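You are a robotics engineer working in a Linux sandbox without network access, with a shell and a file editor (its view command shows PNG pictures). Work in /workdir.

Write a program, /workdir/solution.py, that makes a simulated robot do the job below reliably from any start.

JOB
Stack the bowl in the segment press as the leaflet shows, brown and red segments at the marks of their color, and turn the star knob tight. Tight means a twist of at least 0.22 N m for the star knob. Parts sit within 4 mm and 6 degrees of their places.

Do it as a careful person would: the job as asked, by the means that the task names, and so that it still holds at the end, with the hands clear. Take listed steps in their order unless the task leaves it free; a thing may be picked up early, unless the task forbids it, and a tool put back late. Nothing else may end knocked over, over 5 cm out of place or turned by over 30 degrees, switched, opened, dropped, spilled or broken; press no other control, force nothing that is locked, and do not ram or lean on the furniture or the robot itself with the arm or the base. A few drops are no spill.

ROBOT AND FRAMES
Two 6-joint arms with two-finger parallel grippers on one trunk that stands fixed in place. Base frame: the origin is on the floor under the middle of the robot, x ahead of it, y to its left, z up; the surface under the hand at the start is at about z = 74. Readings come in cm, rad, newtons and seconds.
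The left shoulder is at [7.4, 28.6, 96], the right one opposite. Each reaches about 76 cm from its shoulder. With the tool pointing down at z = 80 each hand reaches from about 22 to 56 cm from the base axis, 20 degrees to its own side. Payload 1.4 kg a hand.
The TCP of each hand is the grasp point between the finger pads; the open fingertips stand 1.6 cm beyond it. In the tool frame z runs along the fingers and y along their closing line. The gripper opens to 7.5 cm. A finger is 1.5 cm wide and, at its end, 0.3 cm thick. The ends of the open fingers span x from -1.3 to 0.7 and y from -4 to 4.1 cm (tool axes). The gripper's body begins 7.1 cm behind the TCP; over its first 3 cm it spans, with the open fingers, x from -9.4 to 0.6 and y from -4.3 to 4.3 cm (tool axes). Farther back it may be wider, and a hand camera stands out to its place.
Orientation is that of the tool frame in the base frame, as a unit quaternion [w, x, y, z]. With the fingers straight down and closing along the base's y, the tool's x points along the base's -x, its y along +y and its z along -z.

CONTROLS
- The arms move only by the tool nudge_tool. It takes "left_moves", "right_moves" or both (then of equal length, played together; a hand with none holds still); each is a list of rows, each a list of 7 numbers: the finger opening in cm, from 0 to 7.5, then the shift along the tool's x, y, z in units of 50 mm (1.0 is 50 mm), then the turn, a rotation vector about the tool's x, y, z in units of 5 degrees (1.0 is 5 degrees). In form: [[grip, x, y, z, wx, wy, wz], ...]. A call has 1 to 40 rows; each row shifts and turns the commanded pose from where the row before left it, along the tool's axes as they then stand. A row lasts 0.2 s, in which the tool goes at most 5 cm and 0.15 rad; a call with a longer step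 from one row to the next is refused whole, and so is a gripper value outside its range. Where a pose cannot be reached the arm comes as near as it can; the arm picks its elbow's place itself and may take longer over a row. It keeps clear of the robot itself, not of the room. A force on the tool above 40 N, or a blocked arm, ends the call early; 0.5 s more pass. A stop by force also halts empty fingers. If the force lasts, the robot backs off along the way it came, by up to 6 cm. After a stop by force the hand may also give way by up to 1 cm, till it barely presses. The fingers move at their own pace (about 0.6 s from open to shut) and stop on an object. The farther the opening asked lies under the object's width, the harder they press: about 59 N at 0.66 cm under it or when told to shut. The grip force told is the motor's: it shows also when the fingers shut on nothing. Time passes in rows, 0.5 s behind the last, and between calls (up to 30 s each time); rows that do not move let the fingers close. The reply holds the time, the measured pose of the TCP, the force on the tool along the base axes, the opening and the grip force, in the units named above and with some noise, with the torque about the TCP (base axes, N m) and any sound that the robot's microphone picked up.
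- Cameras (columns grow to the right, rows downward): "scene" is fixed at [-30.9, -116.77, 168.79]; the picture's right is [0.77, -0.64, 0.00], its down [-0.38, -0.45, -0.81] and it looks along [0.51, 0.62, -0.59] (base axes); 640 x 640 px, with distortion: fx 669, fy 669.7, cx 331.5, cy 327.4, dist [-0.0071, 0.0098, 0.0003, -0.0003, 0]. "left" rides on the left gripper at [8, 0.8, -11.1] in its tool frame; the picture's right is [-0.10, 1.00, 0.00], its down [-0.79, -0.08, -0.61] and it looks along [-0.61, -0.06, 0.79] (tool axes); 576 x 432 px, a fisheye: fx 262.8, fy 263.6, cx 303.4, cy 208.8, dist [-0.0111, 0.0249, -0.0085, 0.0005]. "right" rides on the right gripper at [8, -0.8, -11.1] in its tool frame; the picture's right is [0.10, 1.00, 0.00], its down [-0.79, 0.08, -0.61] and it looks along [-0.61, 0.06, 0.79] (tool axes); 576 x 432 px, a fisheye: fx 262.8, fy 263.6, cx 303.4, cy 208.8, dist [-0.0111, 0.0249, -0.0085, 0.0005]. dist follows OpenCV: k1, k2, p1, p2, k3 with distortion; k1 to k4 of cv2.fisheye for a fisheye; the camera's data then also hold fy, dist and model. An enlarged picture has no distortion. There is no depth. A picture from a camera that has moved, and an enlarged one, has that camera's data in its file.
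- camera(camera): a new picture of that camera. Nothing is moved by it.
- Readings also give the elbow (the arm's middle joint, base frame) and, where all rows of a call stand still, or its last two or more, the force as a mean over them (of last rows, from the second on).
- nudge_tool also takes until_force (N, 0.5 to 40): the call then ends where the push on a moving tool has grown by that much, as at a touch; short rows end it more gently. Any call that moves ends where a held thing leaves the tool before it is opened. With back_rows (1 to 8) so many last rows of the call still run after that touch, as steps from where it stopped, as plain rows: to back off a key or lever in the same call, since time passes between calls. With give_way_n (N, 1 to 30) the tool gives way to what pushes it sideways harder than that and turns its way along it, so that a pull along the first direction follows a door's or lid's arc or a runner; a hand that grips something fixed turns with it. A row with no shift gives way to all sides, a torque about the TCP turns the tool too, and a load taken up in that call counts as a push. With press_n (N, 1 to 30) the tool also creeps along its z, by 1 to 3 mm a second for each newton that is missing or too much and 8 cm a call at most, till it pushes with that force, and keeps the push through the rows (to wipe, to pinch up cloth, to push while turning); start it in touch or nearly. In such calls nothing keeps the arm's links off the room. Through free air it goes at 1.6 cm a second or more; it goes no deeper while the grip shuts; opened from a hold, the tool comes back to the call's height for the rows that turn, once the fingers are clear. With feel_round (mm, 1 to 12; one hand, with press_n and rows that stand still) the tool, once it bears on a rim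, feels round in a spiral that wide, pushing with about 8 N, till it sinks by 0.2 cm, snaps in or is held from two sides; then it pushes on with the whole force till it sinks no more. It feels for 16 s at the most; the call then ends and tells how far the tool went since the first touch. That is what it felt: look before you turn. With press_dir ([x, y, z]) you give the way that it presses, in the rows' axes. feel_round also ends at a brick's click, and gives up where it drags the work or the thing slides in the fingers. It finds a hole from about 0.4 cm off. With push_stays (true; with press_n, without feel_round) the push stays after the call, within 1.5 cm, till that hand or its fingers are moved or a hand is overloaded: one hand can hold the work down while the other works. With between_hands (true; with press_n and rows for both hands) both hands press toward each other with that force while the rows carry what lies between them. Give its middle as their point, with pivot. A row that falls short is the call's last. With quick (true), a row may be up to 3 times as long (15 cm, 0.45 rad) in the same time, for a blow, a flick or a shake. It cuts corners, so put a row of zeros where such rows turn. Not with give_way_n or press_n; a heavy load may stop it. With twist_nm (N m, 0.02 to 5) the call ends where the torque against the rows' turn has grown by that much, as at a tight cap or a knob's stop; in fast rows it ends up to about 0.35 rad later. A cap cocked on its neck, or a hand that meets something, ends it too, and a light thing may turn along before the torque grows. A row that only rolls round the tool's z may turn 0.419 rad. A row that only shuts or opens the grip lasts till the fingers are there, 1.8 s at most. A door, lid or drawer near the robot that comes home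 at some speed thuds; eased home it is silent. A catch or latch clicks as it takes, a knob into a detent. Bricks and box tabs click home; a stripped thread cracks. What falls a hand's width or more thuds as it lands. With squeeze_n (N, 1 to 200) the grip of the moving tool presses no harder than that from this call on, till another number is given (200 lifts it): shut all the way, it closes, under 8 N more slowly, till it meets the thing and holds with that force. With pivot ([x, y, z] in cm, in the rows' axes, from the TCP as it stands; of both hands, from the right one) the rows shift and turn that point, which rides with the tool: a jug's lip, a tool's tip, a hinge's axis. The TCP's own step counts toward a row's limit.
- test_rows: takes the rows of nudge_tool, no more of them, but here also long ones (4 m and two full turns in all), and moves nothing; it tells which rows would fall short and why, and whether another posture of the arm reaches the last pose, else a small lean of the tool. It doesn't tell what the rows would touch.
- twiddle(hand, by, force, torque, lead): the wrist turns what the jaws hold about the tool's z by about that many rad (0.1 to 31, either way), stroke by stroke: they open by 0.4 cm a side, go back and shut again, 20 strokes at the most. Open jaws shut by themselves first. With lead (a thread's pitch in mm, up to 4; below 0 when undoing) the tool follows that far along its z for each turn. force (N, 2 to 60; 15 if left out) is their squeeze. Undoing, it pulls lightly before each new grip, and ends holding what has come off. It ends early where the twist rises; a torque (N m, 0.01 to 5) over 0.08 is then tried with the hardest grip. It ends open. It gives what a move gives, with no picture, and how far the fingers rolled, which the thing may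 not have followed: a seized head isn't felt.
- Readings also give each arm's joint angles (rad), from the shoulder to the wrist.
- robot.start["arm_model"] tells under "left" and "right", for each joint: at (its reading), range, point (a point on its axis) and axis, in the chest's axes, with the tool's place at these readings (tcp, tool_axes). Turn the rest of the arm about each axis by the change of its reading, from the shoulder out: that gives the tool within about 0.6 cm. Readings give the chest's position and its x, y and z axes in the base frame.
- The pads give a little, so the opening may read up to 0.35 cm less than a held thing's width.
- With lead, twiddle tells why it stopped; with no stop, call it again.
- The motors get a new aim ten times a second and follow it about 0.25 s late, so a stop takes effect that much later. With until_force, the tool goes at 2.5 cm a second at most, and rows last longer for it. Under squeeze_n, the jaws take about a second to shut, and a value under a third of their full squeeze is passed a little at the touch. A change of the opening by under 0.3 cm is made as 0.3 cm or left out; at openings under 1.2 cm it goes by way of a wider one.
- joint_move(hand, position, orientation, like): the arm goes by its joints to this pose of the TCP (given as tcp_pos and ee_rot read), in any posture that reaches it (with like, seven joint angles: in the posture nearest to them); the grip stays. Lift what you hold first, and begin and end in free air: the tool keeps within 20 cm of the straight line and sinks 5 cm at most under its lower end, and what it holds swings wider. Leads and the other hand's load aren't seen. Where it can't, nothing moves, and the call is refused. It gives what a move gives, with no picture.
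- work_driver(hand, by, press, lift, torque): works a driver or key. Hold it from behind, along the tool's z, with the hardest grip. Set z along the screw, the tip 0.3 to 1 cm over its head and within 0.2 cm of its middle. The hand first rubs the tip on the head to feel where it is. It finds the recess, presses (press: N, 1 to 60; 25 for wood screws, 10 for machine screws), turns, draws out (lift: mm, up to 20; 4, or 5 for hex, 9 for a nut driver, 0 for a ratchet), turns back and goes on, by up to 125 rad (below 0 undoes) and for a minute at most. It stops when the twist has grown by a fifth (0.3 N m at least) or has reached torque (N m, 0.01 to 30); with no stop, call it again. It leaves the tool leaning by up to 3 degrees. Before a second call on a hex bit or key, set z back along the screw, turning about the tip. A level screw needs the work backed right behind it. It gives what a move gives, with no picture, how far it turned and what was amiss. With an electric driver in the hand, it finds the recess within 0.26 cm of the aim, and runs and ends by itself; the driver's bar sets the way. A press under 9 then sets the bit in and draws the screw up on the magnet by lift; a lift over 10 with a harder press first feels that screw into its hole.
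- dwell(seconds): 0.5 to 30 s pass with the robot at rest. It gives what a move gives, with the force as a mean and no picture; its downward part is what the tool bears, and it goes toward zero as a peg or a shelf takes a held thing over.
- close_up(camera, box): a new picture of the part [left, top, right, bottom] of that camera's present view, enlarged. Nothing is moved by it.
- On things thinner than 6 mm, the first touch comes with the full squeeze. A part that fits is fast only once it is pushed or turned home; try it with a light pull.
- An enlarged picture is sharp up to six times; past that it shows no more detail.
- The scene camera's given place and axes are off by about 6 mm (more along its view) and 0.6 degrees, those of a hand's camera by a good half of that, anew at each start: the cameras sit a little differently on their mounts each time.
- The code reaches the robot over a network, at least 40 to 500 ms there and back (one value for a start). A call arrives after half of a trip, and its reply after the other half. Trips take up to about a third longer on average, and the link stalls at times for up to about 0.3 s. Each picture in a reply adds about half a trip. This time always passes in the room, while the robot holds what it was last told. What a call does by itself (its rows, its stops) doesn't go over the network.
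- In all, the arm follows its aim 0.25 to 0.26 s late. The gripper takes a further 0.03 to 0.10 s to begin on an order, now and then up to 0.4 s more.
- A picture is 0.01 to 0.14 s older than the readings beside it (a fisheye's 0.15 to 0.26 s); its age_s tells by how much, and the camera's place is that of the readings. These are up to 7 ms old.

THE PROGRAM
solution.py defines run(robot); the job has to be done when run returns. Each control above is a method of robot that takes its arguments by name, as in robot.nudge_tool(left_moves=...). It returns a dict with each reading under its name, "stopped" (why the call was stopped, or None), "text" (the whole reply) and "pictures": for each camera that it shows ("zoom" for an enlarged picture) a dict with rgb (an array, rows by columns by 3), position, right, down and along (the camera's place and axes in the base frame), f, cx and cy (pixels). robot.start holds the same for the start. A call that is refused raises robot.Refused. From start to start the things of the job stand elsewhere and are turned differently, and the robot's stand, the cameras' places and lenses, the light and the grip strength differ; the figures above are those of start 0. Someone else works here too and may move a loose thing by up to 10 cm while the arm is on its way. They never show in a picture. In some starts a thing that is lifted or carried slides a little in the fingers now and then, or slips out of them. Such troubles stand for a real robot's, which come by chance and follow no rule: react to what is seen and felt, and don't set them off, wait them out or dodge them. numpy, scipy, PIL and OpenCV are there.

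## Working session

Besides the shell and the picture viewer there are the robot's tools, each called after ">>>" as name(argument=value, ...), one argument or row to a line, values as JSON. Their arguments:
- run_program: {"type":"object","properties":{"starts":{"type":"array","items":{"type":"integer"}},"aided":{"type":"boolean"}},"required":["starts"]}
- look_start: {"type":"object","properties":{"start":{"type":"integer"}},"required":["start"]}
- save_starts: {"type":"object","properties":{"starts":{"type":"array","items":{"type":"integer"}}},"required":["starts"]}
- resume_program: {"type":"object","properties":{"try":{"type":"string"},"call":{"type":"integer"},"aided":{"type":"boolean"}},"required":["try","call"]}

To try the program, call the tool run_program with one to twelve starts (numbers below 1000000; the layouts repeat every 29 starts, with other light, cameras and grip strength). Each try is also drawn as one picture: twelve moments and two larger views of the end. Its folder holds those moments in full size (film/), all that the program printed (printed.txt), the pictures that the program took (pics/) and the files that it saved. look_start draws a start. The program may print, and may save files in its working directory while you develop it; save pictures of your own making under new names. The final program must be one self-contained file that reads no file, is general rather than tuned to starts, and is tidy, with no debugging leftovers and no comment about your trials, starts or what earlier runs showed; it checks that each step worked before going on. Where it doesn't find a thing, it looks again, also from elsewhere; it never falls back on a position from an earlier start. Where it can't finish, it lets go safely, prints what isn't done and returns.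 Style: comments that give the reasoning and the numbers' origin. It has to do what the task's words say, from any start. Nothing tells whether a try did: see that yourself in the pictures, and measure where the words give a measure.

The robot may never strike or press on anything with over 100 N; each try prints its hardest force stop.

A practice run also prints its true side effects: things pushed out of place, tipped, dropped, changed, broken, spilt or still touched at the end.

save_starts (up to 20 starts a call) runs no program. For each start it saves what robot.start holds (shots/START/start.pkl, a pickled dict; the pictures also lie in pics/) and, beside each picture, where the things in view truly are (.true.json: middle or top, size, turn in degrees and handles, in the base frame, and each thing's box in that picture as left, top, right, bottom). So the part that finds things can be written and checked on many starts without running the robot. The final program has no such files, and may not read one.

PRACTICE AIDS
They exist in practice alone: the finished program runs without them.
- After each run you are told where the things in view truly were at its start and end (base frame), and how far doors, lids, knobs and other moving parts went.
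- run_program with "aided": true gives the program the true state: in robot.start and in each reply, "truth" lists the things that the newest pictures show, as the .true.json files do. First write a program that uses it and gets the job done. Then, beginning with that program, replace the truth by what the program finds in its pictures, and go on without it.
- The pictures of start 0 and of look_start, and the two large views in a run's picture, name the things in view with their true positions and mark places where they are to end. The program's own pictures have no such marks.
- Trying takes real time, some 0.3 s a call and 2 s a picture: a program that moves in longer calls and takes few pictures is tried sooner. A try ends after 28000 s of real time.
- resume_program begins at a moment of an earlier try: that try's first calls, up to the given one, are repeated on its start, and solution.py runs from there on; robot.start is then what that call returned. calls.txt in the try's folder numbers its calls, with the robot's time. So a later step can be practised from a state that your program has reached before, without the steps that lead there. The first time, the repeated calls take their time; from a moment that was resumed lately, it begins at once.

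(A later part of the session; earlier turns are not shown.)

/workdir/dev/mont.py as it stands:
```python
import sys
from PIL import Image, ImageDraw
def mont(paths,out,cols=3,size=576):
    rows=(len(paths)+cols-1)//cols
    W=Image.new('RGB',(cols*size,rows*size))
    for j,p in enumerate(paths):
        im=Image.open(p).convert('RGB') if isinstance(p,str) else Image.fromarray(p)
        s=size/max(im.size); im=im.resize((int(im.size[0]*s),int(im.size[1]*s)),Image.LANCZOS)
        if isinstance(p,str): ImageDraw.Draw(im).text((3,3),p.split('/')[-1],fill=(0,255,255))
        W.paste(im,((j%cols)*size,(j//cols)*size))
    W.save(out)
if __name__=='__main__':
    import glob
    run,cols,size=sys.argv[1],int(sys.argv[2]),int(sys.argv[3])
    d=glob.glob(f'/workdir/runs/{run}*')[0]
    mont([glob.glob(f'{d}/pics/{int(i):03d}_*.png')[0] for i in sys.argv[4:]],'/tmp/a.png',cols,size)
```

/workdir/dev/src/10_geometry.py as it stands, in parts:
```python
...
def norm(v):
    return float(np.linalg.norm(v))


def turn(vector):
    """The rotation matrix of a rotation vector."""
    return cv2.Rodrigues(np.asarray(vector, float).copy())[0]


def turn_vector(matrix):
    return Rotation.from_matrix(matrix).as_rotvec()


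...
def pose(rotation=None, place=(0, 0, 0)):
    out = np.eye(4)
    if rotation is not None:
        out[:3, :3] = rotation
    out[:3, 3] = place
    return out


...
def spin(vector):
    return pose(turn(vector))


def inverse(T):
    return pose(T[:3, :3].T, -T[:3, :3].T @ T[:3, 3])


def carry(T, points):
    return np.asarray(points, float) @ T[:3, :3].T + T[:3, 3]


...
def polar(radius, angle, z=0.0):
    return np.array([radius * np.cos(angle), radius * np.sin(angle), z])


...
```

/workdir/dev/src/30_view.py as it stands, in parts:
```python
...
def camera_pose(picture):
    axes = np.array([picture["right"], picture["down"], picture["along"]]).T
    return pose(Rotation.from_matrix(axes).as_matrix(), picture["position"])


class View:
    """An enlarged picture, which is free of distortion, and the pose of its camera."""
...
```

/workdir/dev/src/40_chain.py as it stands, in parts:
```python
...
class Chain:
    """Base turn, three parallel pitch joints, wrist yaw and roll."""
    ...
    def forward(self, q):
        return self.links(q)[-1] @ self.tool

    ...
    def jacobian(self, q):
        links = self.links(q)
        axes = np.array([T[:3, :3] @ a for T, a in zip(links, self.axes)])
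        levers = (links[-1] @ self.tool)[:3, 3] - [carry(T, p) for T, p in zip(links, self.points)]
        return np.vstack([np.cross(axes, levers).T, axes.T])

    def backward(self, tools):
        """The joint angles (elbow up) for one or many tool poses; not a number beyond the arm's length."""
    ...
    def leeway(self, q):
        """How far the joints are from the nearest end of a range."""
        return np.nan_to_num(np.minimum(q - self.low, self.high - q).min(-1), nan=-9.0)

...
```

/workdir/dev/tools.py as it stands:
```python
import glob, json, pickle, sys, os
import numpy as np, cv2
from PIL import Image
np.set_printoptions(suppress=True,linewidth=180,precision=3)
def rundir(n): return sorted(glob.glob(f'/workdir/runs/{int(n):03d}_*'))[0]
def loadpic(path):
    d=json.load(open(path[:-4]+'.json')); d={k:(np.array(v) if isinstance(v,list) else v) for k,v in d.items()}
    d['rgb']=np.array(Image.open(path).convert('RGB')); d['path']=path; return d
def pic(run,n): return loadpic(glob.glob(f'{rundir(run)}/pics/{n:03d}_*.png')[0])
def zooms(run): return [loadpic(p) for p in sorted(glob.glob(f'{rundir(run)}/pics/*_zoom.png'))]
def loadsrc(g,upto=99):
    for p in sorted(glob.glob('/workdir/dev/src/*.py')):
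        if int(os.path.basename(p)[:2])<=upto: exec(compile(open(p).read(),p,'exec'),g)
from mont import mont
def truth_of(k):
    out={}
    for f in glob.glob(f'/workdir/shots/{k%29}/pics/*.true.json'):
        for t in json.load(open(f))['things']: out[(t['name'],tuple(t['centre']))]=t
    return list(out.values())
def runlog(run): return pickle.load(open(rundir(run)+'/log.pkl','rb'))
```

View /tmp/a.png

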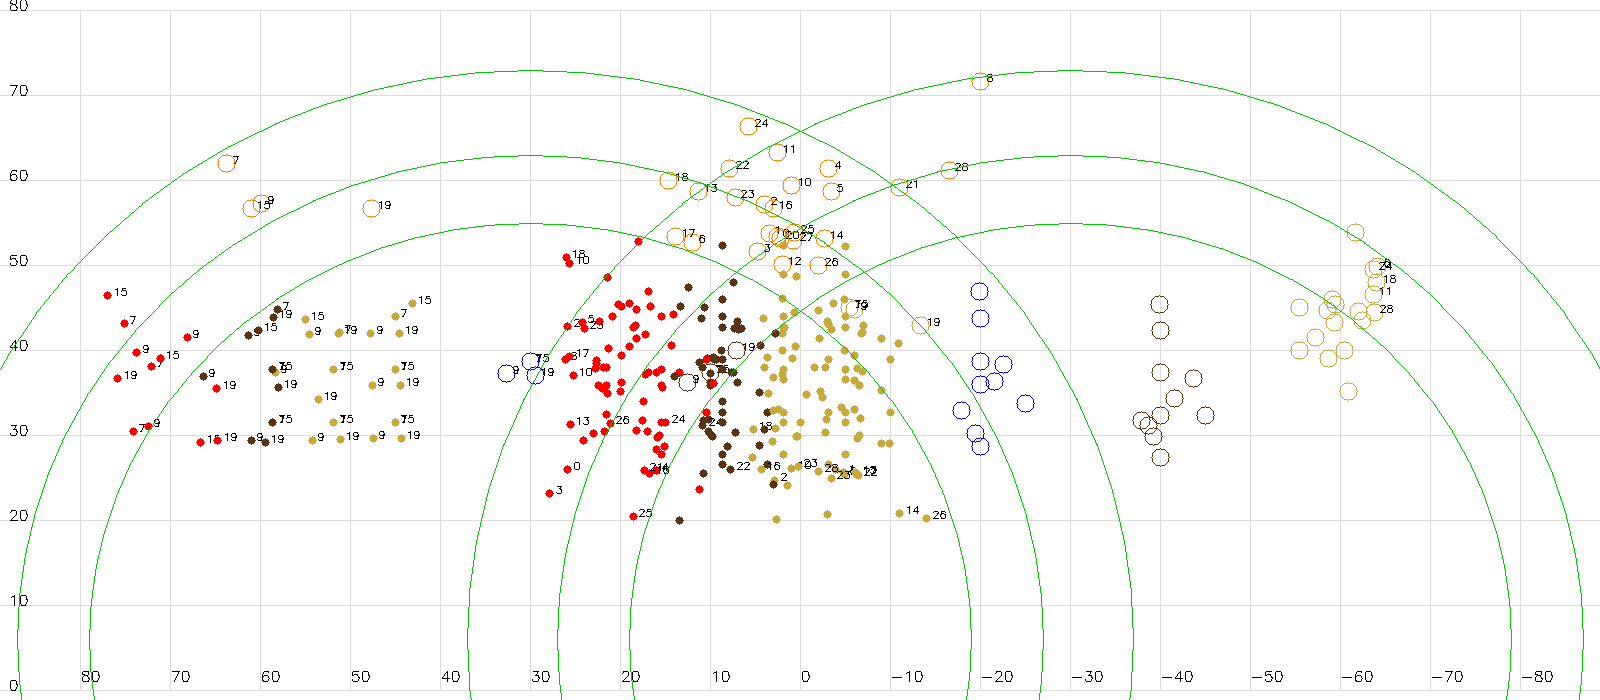

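```bash
cd /workdir; df -h . | tail -1; cat > dev/src/50_arm.py <<'E'
# ---------------------------------------------------------------------------------------------
# One arm: where it truly is, how it is moved, and its camera.
# ---------------------------------------------------------------------------------------------
class Arm:
    """Joint angles come in three sorts: aim is commanded, read is told, joints is what they truly are."""

    # The share of a joint's lag (aim less read) by which its link lags further, unseen by the motor.
    GIVE = np.array([0.45, 0.1, 0.05, 0.2, 0.17, 0.17])

    def __init__(self, robot, side):
        self.robot, self.side = robot, side
        self.chain = Chain(robot.start, side)
        self.offsets = np.zeros(6)
        self.note(robot.start)
        self.aim, self.grip = self.read.copy(), self.opening
        self.lens = robot.start["pictures"][side]
        self.mount = inverse(self.read_pose) @ camera_pose(self.lens)
        self.friction = np.array([9, 20, 15, 16, 16, 16]) / 1000

    def note(self, reply):
        w, x, y, z = reply[self.side + "_ee_rot"]
        self.read_pose = pose(Rotation.from_quat([x, y, z, w]).as_matrix(), reply[self.side + "_tcp_pos"])
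        # The TCP's pose is told more finely than the joint angles are, except with the arm stretched out.
        coarse, fine = np.array(reply[self.side + "_joint angles"])[JOINTS], self.chain.backward(self.read_pose)
        self.read = fine if np.abs(np.nan_to_num(fine) - coarse).max() < 0.004 else coarse
        self.opening, self.squeeze = reply[self.side + "_opening"], reply[self.side + "_gripper_force"]
        self.force = np.array(reply.get(self.side + "_mean force", reply[self.side + "_force"]))
        self.reply = reply

    @property
    def joints(self):
        return self.read + self.offsets - self.GIVE * (self.aim - self.read)

    @property
    def tool(self):
        return self.chain.forward(self.joints)

    @property
    def camera(self):
        return self.tool @ self.mount

    def anchor(self, aim=None):
        """Make the commanded pose known: joint_move sets it outright, while rows only add to it."""
        aim = self.aim if aim is None else aim
        T = self.chain.forward(aim)
        x, y, z, w = Rotation.from_matrix(T[:3, :3]).as_quat().tolist()
        self.note(self.robot.joint_move(hand=self.side, position=T[:3, 3].tolist(), orientation=[w, x, y, z],
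                                        like=np.insert(aim, 2, 0).tolist()))
        self.aim = aim

    def rows(self, aims, pace):
        """Rows through a chain of aims, at pace times the longest step allowed, easing in and out."""
        aims = np.array([self.aim] + list(aims))
        lengths = [0.0]
        for a, b in zip(aims, aims[1:]):
            steps = np.array([self.chain.jacobian(a + t * (b - a)) @ (b - a) for t in (0, 0.33, 0.67, 1)])
            lengths.append(lengths[-1] + max(np.linalg.norm(steps[:, :3], axis=1).max() / 5,
                                             np.linalg.norm(steps[:, 3:], axis=1).max() / 0.15, 1e-6))
        whole = lengths[-1] / (0.93 * pace)
        weights = np.r_[0.5, np.ones(int(np.ceil(whole - 1.2))), 0.5, 0.2] if whole > 2 else np.ones(int(whole) + 1)
        rows, T = [], self.chain.forward(self.aim)
        for s in np.cumsum(weights) / weights.sum() * lengths[-1]:
            aim = np.array([np.interp(s, lengths, column) for column in aims.T])
            step = inverse(T) @ self.chain.forward(aim)
            rows.append((aim, np.r_[step[:3, 3] / 5, turn_vector(step[:3, :3]) / (5 * DEG)].tolist()))
            T = T @ step
        return rows

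    def play(self, rows, **options):
        """Send rows in calls of 40 at the most. Returns why the arm was stopped, if it was."""
        for first in range(0, len(rows), 40):
            batch = rows[first:first + 40]
            moves = [[float(self.grip)] + row for _, row in batch]
            self.note(self.robot.nudge_tool(**{self.side + "_moves": moves}, **options))
            self.aim = batch[-1][0]
            if self.reply["stopped"]:
                self.aim = self.read.copy()
                return self.reply["stopped"]
        return None

    def lag(self, q, way):
        """The lag that friction leaves after moving that way (+1 or -1 for each joint)."""
        return self.friction * way

    def aim_for(self, q, way):
        return q - self.offsets + (1 + self.GIVE) * self.lag(q, way)

    def follow(self, path, pace=1.0, still=1, **options):
        """Go through a list of true joint angles, leading each joint by its lag."""
        aims, last, aim = [], self.joints, self.aim
        for q in path:
            moving = np.abs(q - last) > 0.002
            aim = np.where(moving, self.aim_for(q, np.sign(q - last)), aim)
            aims.append(np.clip(aim, self.chain.low + 0.003, self.chain.high - 0.003))
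            last = np.where(moving, q, last)
        return self.play(self.rows(aims, pace) + [(aims[-1], [0.0] * 6)] * still, **options)

    def set_grip(self, opening, **options):
        self.grip = opening
        return self.play([(self.aim, [0.0] * 6)], **options)

    def window(self, low, high):
        """An enlarged picture between two corners, given as slopes off the camera's axis."""
        f, centre, size = self.lens["f"], np.array([self.lens["cx"], self.lens["cy"]]), self.lens["rgb"].shape[1::-1]
        # The enlargement spans the box's corners after undistorting, so the box is found by iteration.
        # The lens is close enough to an ideal fisheye for that.
        box = np.arctan([low, high])
        for _ in range(12):
            corners = np.array([[x, y] for x in box[:, 0] for y in box[:, 1]])
            angles = np.maximum(np.linalg.norm(corners, axis=1, keepdims=True), 1e-6)
            slopes = corners * np.tan(np.minimum(angles, 1.4)) / angles
            box = box + 0.7 * (np.arctan([low, high]) - np.arctan([slopes.min(0), slopes.max(0)]))
            box = np.clip(box, -centre / f, (size - centre) / f)
        reply = self.robot.close_up(camera=self.side, box=(centre + f * box).ravel().tolist())
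        view = View(reply["pictures"]["zoom"])
        view.pose = self.camera
        return view

    def look(self, points, least=0.2):
        """An enlarged picture of some points."""
        local = carry(inverse(self.camera), points)
        slopes = np.clip(local[:, :2] / np.maximum(local[:, 2:], 1), [-1.5, -1.05], [1.5, 0.4])
        middle, half = (slopes.min(0) + slopes.max(0)) / 2, max(np.ptp(slopes, axis=0).max(), least) / 2
        return self.window(middle - half, middle + half)


E
cat > dev/build.py <<'E'
"""python3 dev/build.py [extra dev files]: concatenates src/ (+ dev files) into solution.py"""
import glob,sys
parts=[open(p).read() for p in sorted(glob.glob('/workdir/dev/src/*.py'))]+[open('/workdir/dev/'+p).read() for p in sys.argv[1:]]
text='\n\n\n'.join(p.strip('\n') for p in parts)+'\n'
compile(text,'solution.py','exec'); open('/workdir/solution.py','w').write(text); print(text.count('\n'),'lines')
E
cat > dev/hook0.py <<'E'
import pickle, time
np.set_printoptions(suppress=True,linewidth=180,precision=3)
LOG=[]; TAG=['']; NZ=[0]
def save_log(): pickle.dump(LOG,open('log.pkl','wb'))
def state(a): return dict(side=a.side,aim=a.aim.copy(),read=a.read.copy(),offsets=a.offsets.copy(),opening=a.opening,grip=a.grip,force=a.force,mount=a.mount.copy(),t=a.reply['t'],tag=TAG[0])
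_play=Arm.play
def play(self,rows,**o):
    before=state(self); out=_play(self,rows,**o)
    LOG.append(dict(state(self),what='play',before=before,aims=np.array([r[0] for r in rows]),stopped=out,options=o))
    if out or 'reach' in self.reply['text'][:300]: print('   !!',self.side,out,self.reply['text'][:200])
    return out
Arm.play=play
_window=Arm.window
def window(self,low,high):
    v=_window(self,low,high); v.number=NZ[0]; NZ[0]+=1
    LOG.append(dict(state(self),what='view',zoom=v.number,pose=v.pose.copy(),low=low,high=high)); save_log(); return v
Arm.window=window
E
cat > dev/exp1.py <<'E'
DOWN=np.diag([-1.,1,-1])
def over(arm,bearing,r,z,lean,roll=0):
    R=turn(Z*bearing)@turn(-Y*lean)@turn(Z*roll)@DOWN
    cam=arm.chain.points[0]*[1,1,0]+polar(r,bearing,z)
    return pose(R,cam-R@arm.mount[:3,3])
def run(robot):
    pickle.dump({k:v for k,v in robot.start.items()},open('start.pkl','wb'))
    arms=[Arm(robot,s) for s in('left','right')]
    P=np.array([t for t in robot.start['truth'] if 'press' in t['name']][0]['centre']); P[2]=75.5
    rng=np.random.default_rng(int(P[0]*10))
    out={'left':1,'right':-1}
    for a in arms:
        a.anchor(); a.follow([a.chain.backward(over(a,out[a.side]*20*DEG,16,113,12*DEG))])
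    for a in arms:
        for b in (45,0,-45):
            TAG[0]='survey'
            q=a.chain.backward(over(a,out[a.side]*b*DEG,16,113,12*DEG)); print(q,a.chain.leeway(q))
            a.grip=0.; a.follow([q],still=3)
            a.window([-1.15,-1.0],[0.05,0.2]); a.window([-0.05,-1.0],[1.15,0.2])
        TAG[0]='calib'; n=0
        for _ in range(20000):
            bearing=np.arctan2(*(P-a.chain.points[0])[1::-1])+rng.uniform(-.6,.6)
            T=over(a,bearing,rng.uniform(15,50),rng.uniform(104,118),rng.uniform(-.1,.7),rng.uniform(-1.9,1.9)); T=T@spin(X*rng.uniform(-.5,.5))
            q=a.chain.backward(T)
            if a.chain.leeway(q)<.06 or T[2,3]<99 or abs(q[0])>1.1 or T[0,3]>52 or T[0,3]<22 or abs(T[1,3]-30*out[a.side])>36: continue
            l=carry(inverse(T@a.mount),P+[0,0,3]); u=l[:2]/l[2]
            if l[2]<5 or abs(u[0])>.6 or not -.75<u[1]<-.3 or norm(l)>62: continue
            a.follow([q],still=2); a.look([P+d for d in([14,0,0],[-14,0,0],[0,14,0],[0,-14,0],[0,0,17])]); n+=1
            if n==6: break
        TAG[0]='fingers'
        a.follow([a.chain.backward(over(a,-out[a.side]*15*DEG,27,108,0))])
        for g in (7.5,3.5,1.5):
            a.set_grip(g); a.set_grip(g); a.window([-.55,-.45],[.55,.65])
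        a.follow([a.chain.backward(over(a,out[a.side]*45*DEG,16,113,12*DEG))])
    save_log()
E
python3 dev/build.py hook0.py exp1.py
```

```text
/dev/vda        252G  1.6G   80G   2% /
613 lines
```

>>> run_program(
  starts=[3,7],
  aided=true,
)

```text
start 3: the program crashed; ended at 1 s after 2 calls; force stops 0; side effects: none; picture: runs/009_start3/film.png
truly, at the start (base frame, cm): segment press middle [28.7, -20.0, 83.3], turned -90.0 degrees; maple segment middle [20.7, -3.1, 76.6], turned -65.0 degrees; walnut segment middle [20.0, 13.4, 76.6], turned 50.0 degrees; maple segment middle [20.1, 2.6, 76.6], turned -121.0 degrees; padauk segment middle [23.1, 27.8, 75.1], turned 2.0 degrees; maple segment middle [27.7, -5.0, 76.6], turned -89.0 degrees; walnut segment middle [27.7, 8.6, 76.6], turned -93.0 degrees; maple segment middle [27.7, 1.8, 76.6], turned -86.0 degrees; padauk segment middle [27.7, 15.4, 76.6], turned -90.0 degrees; maple segment middle [34.4, -2.5, 76.6], turned 161.0 degrees; walnut segment middle [33.9, 8.6, 76.6], turned -87.0 degrees; maple segment middle [34.9, 3.5, 76.6], turned 0.0 degrees; padauk segment middle [32.4, 21.5, 76.6], turned -154.0 degrees; centering spider middle [51.6, 4.7, 79.0], turned 138.0 degrees; large walnut ring middle [27.3, -40.0, 76.4], turned -90.0 degrees; middle maple ring middle [35.1, -60.9, 76.4], turned -165.0 degrees
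truly, at the end (base frame, cm): segment press middle [28.7, -20.0, 83.3], turned -90.0 degrees; maple segment middle [20.7, -3.1, 76.6], turned -65.0 degrees; walnut segment middle [20.0, 13.4, 76.6], turned 50.0 degrees; maple segment middle [20.1, 2.6, 76.6], turned -121.0 degrees; padauk segment middle [23.1, 27.8, 75.1], turned 2.0 degrees; maple segment middle [27.7, -5.0, 76.6], turned -89.0 degrees; walnut segment middle [27.7, 8.6, 76.6], turned -93.0 degrees; maple segment middle [27.7, 1.8, 76.6], turned -86.0 degrees; padauk segment middle [27.7, 15.4, 76.6], turned -90.0 degrees; maple segment middle [34.4, -2.5, 76.6], turned 161.0 degrees; walnut segment middle [33.9, 8.6, 76.6], turned -87.0 degrees; maple segment middle [34.9, 3.5, 76.6], turned 0.0 degrees; padauk segment middle [32.4, 21.5, 76.6], turned -154.0 degrees; centering spider middle [51.6, 4.7, 79.0], turned 138.0 degrees; large walnut ring middle [27.3, -40.0, 76.4], turned -90.0 degrees; middle maple ring middle [35.1, -60.9, 76.4], turned -165.0 degrees
Traceback (most recent call last):
  File "solution.py", line 591, in run
    a.anchor(); a.follow([a.chain.backward(over(a,out[a.side]*20*DEG,16,113,12*DEG))])
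                ~~~~~~~~^^^^^^^^^^^^^^^^^^^^^^^^^^^^^^^^^^^^^^^^^^^^^^^^^^^^^^^^^^^^^^
  File "solution.py", line 529, in follow
    return self.play(self.rows(aims, pace) + [(aims[-1], [0.0] * 6)] * still, **options)
           ~~~~~~~~~^^^^^^^^^^^^^^^^^^^^^^^^^^^^^^^^^^^^^^^^^^^^^^^^^^^^^^^^^^^^^^^^^^^^
  File "solution.py", line 567, in play
    before=state(self); out=_play(self,rows,**o)
                            ~~~~~^^^^^^^^^^^^^^^
  File "solution.py", line 507, in play
    self.note(self.robot.nudge_tool(**{self.side + "_moves": moves}, **options))
              ~~~~~~~~~~~~~~~~~~~~~^^^^^^^^^^^^^^^^^^^^^^^^^^^^^^^^^^^^^^^^^^^^
Refused: 7.51 is not a number from 0 to 7.5

start 7: the program ran to its end; ended at 87 s after 68 calls; force stops 0; side effects: none; picture: runs/009_start7/film.png
truly, at the start (base frame, cm): segment press middle [38.7, 30.0, 83.3], turned -90.0 degrees; maple segment middle [31.5, 45.0, 76.6], turned -95.0 degrees; walnut segment middle [31.5, 58.6, 76.6], turned -88.0 degrees; maple segment middle [31.5, 51.8, 76.6], turned -92.0 degrees; padauk segment middle [30.4, 74.1, 76.1], turned -58.0 degrees; maple segment middle [37.7, 45.0, 76.6], turned -89.0 degrees; walnut segment middle [37.7, 58.6, 76.6], turned -93.0 degrees; maple segment middle [37.7, 51.8, 76.6], turned -86.0 degrees; padauk segment middle [38.1, 72.1, 76.6], turned -36.0 degrees; maple segment middle [43.9, 45.0, 76.6], turned -94.0 degrees; walnut segment middle [44.8, 58.1, 76.6], turned 5.0 degrees; maple segment middle [42.1, 51.2, 76.6], turned -102.0 degrees; padauk segment middle [43.1, 75.1, 75.2], turned -151.0 degrees; centering spider middle [62.0, 63.7, 79.0], turned 152.0 degrees; large walnut ring middle [37.3, 10.0, 76.4],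 turned -90.0 degrees; middle maple ring middle [45.0, -5.5, 76.4], turned -90.0 degrees
truly, at the end (base frame, cm): segment press middle [38.7, 30.0, 83.3], turned -90.0 degrees; maple segment middle [31.5, 45.0, 76.6], turned -95.0 degrees; walnut segment middle [31.5, 58.6, 76.6], turned -88.0 degrees; maple segment middle [31.5, 51.8, 76.6], turned -92.0 degrees; padauk segment middle [30.4, 74.1, 76.1], turned -58.0 degrees; maple segment middle [37.7, 45.0, 76.6], turned -89.0 degrees; walnut segment middle [37.7, 58.6, 76.6], turned -93.0 degrees; maple segment middle [37.7, 51.8, 76.6], turned -86.0 degrees; padauk segment middle [38.1, 72.1, 76.6], turned -36.0 degrees; maple segment middle [43.9, 45.0, 76.6], turned -94.0 degrees; walnut segment middle [44.8, 58.1, 76.6], turned 5.0 degrees; maple segment middle [42.1, 51.2, 76.6], turned -102.0 degrees; padauk segment middle [43.1, 75.1, 75.2], turned -151.0 degrees; centering spider middle [62.0, 63.7, 79.0], turned 152.0 degrees; large walnut ring middle [37.3, 10.0, 76.4], turned -90.0 degrees; middle maple ring middle [45.0, -5.5, 76.4], turned -90.0 degrees
[-0.754 -0.039  1.615  1.356  1.577  0.031] 0.18004921541856223
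[ 0.032 -0.039  1.615  1.356  1.577  0.031] 0.18004921541856223
[ 0.817 -0.039  1.615  1.356  1.577  0.031] 0.18004921541856223
[-0.756 -0.044  1.625  1.352  1.577  0.029] 0.18432257251679363
[ 0.029 -0.044  1.625  1.352  1.577  0.029] 0.18432257251679363
[ 0.815 -0.044  1.625  1.352  1.577  0.029] 0.18432257251679363
```

```bash
cd /workdir; sed -i 's/self.aim, self.grip = self.read.copy(), self.opening/self.aim, self.grip = self.read.copy(), 7.5/' dev/src/50_arm.py
cat >> dev/tools.py <<'E'
def rundir(n):
    if isinstance(n,str) and '_' in n: a,b=n.split('_'); return f'/workdir/runs/{int(a):03d}_start{b}'
    return sorted(glob.glob(f'/workdir/runs/{int(n):03d}_*'))[0]
def zoompaths(run): return sorted(glob.glob(f'{rundir(run)}/pics/*_zoom.png'),key=lambda p:int(os.path.basename(p).split('_')[0]))
E
python3 - <<'E'
import sys; sys.path.insert(0,'/workdir/dev')
from tools import *
z=zoompaths('9_7'); print(len(z))
mont(z[:12]+z[15:27],'/tmp/a.png',6,300)
L=[l for l in runlog('9_7') if l['what']=='view']
for p,l in list(zip(z,L))[:15]:
    d=loadpic(p); print(np.array(l['low']),np.array(l['high']),-np.array([d['cx'],d['cy']])/d['f'],(576-np.array([d['cx'],d['cy']]))/d['f'])
E
```

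```text
30
[-1.15 -1.  ] [0.05 0.2 ] [-1.134 -0.984] [0.05 0.2 ]
[-0.05 -1.  ] [1.15 0.2 ] [-0.049 -0.984] [1.135 0.2  ]
[-1.15 -1.  ] [0.05 0.2 ] [-1.134 -0.984] [0.05 0.2 ]
[-0.05 -1.  ] [1.15 0.2 ] [-0.049 -0.984] [1.135 0.2  ]
[-1.15 -1.  ] [0.05 0.2 ] [-1.134 -0.984] [0.05 0.2 ]
[-0.05 -1.  ] [1.15 0.2 ] [-0.049 -0.984] [1.135 0.2  ]
[-0.368 -0.987] [ 0.474 -0.145] [-0.367 -0.98 ] [ 0.473 -0.14 ]
[-0.231 -0.915] [ 0.51  -0.174] [-0.231 -0.91 ] [ 0.508 -0.171]
[-0.347 -0.968] [ 0.338 -0.282] [-0.348 -0.962] [ 0.339 -0.274]
[-0.689 -1.05 ] [ 0.195 -0.167] [-0.684 -1.042] [ 0.195 -0.163]
[-0.864 -1.14 ] [ 0.114 -0.161] [-0.855 -1.127] [ 0.114 -0.158]
[-1.115 -0.945] [-0.13   0.039] [-1.102 -0.932] [-0.13  0.04]
[-0.55 -0.45] [0.55 0.65] [-0.549 -0.45 ] [0.55  0.649]
[-0.55 -0.45] [0.55 0.65] [-0.549 -0.45 ] [0.55  0.649]
[-0.55 -0.45] [0.55 0.65] [-0.549 -0.45 ] [0.55  0.649]
```

View /tmp/a.png

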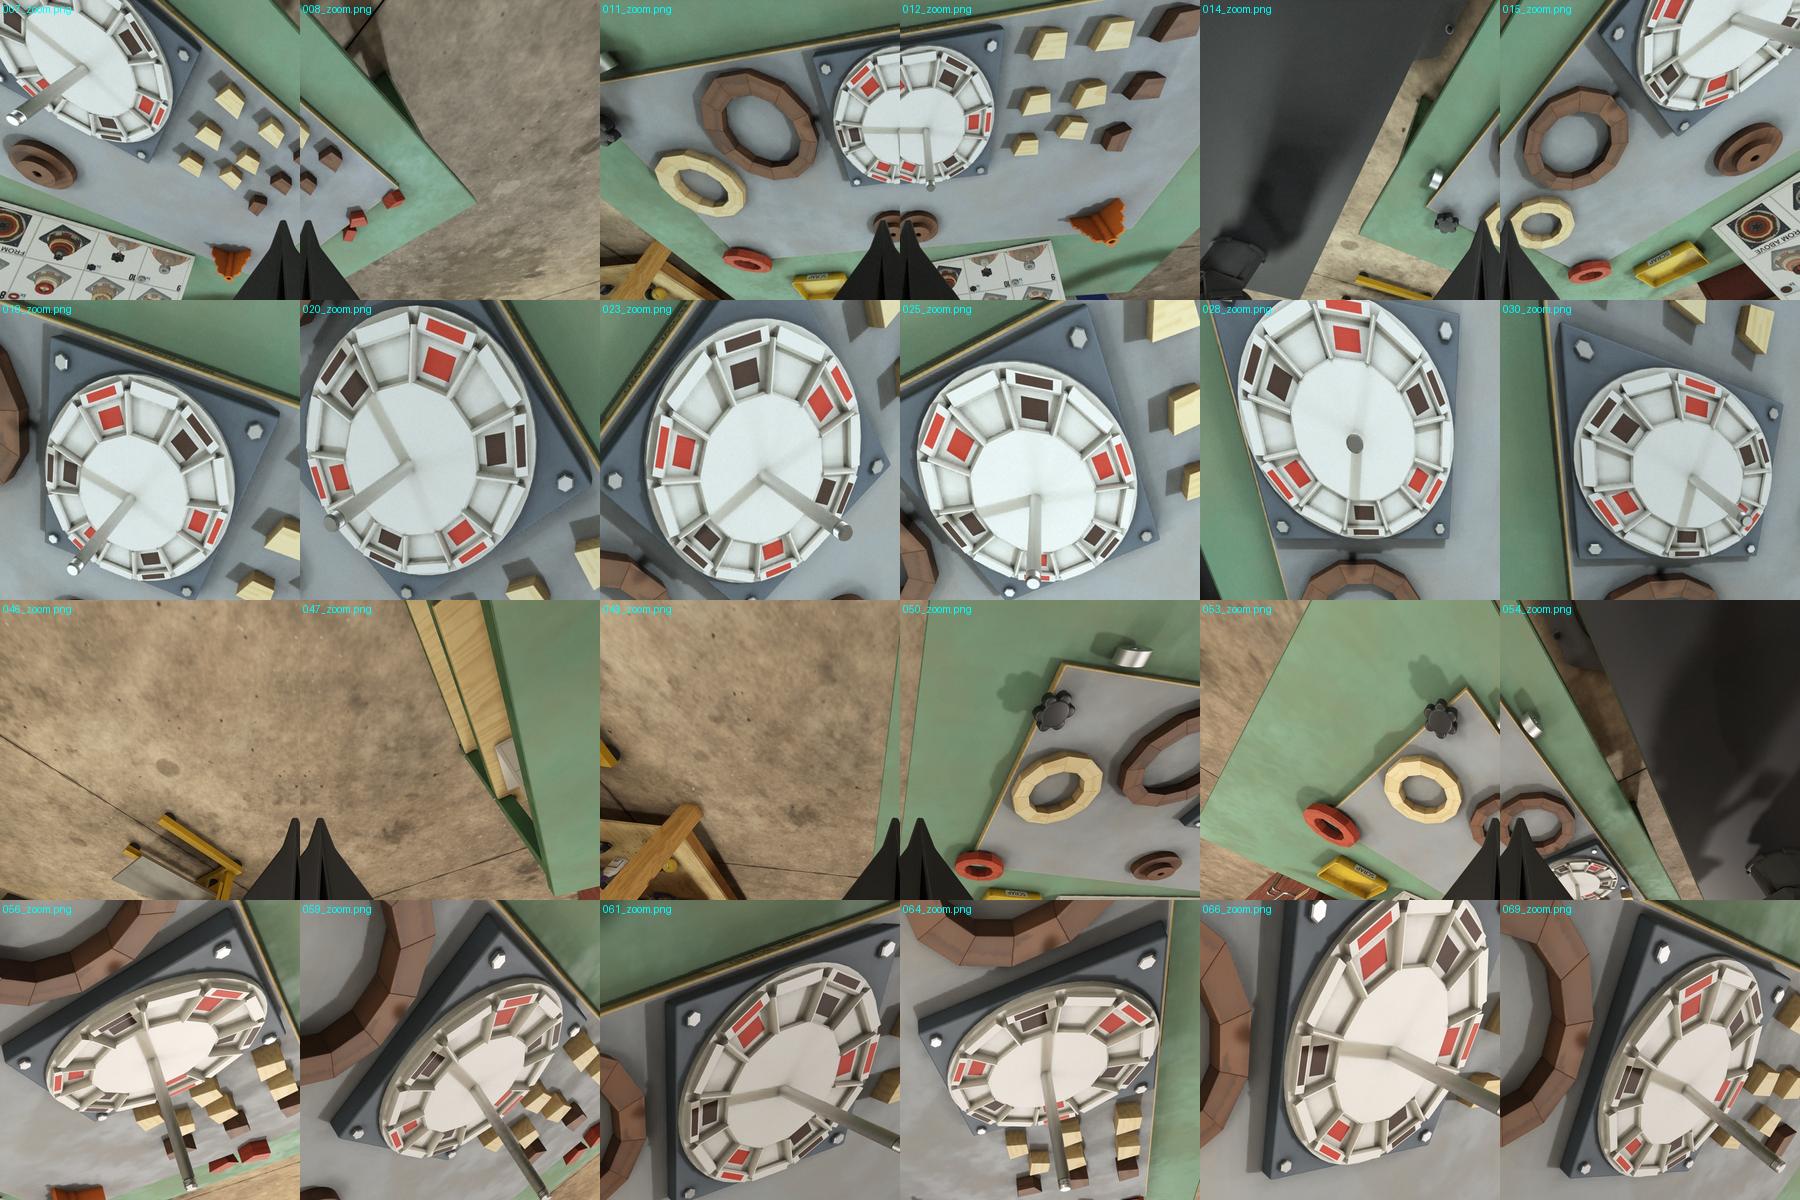

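```bash
cd /workdir; python3 dev/build.py hook0.py exp1.py
```

```text
613 lines
```

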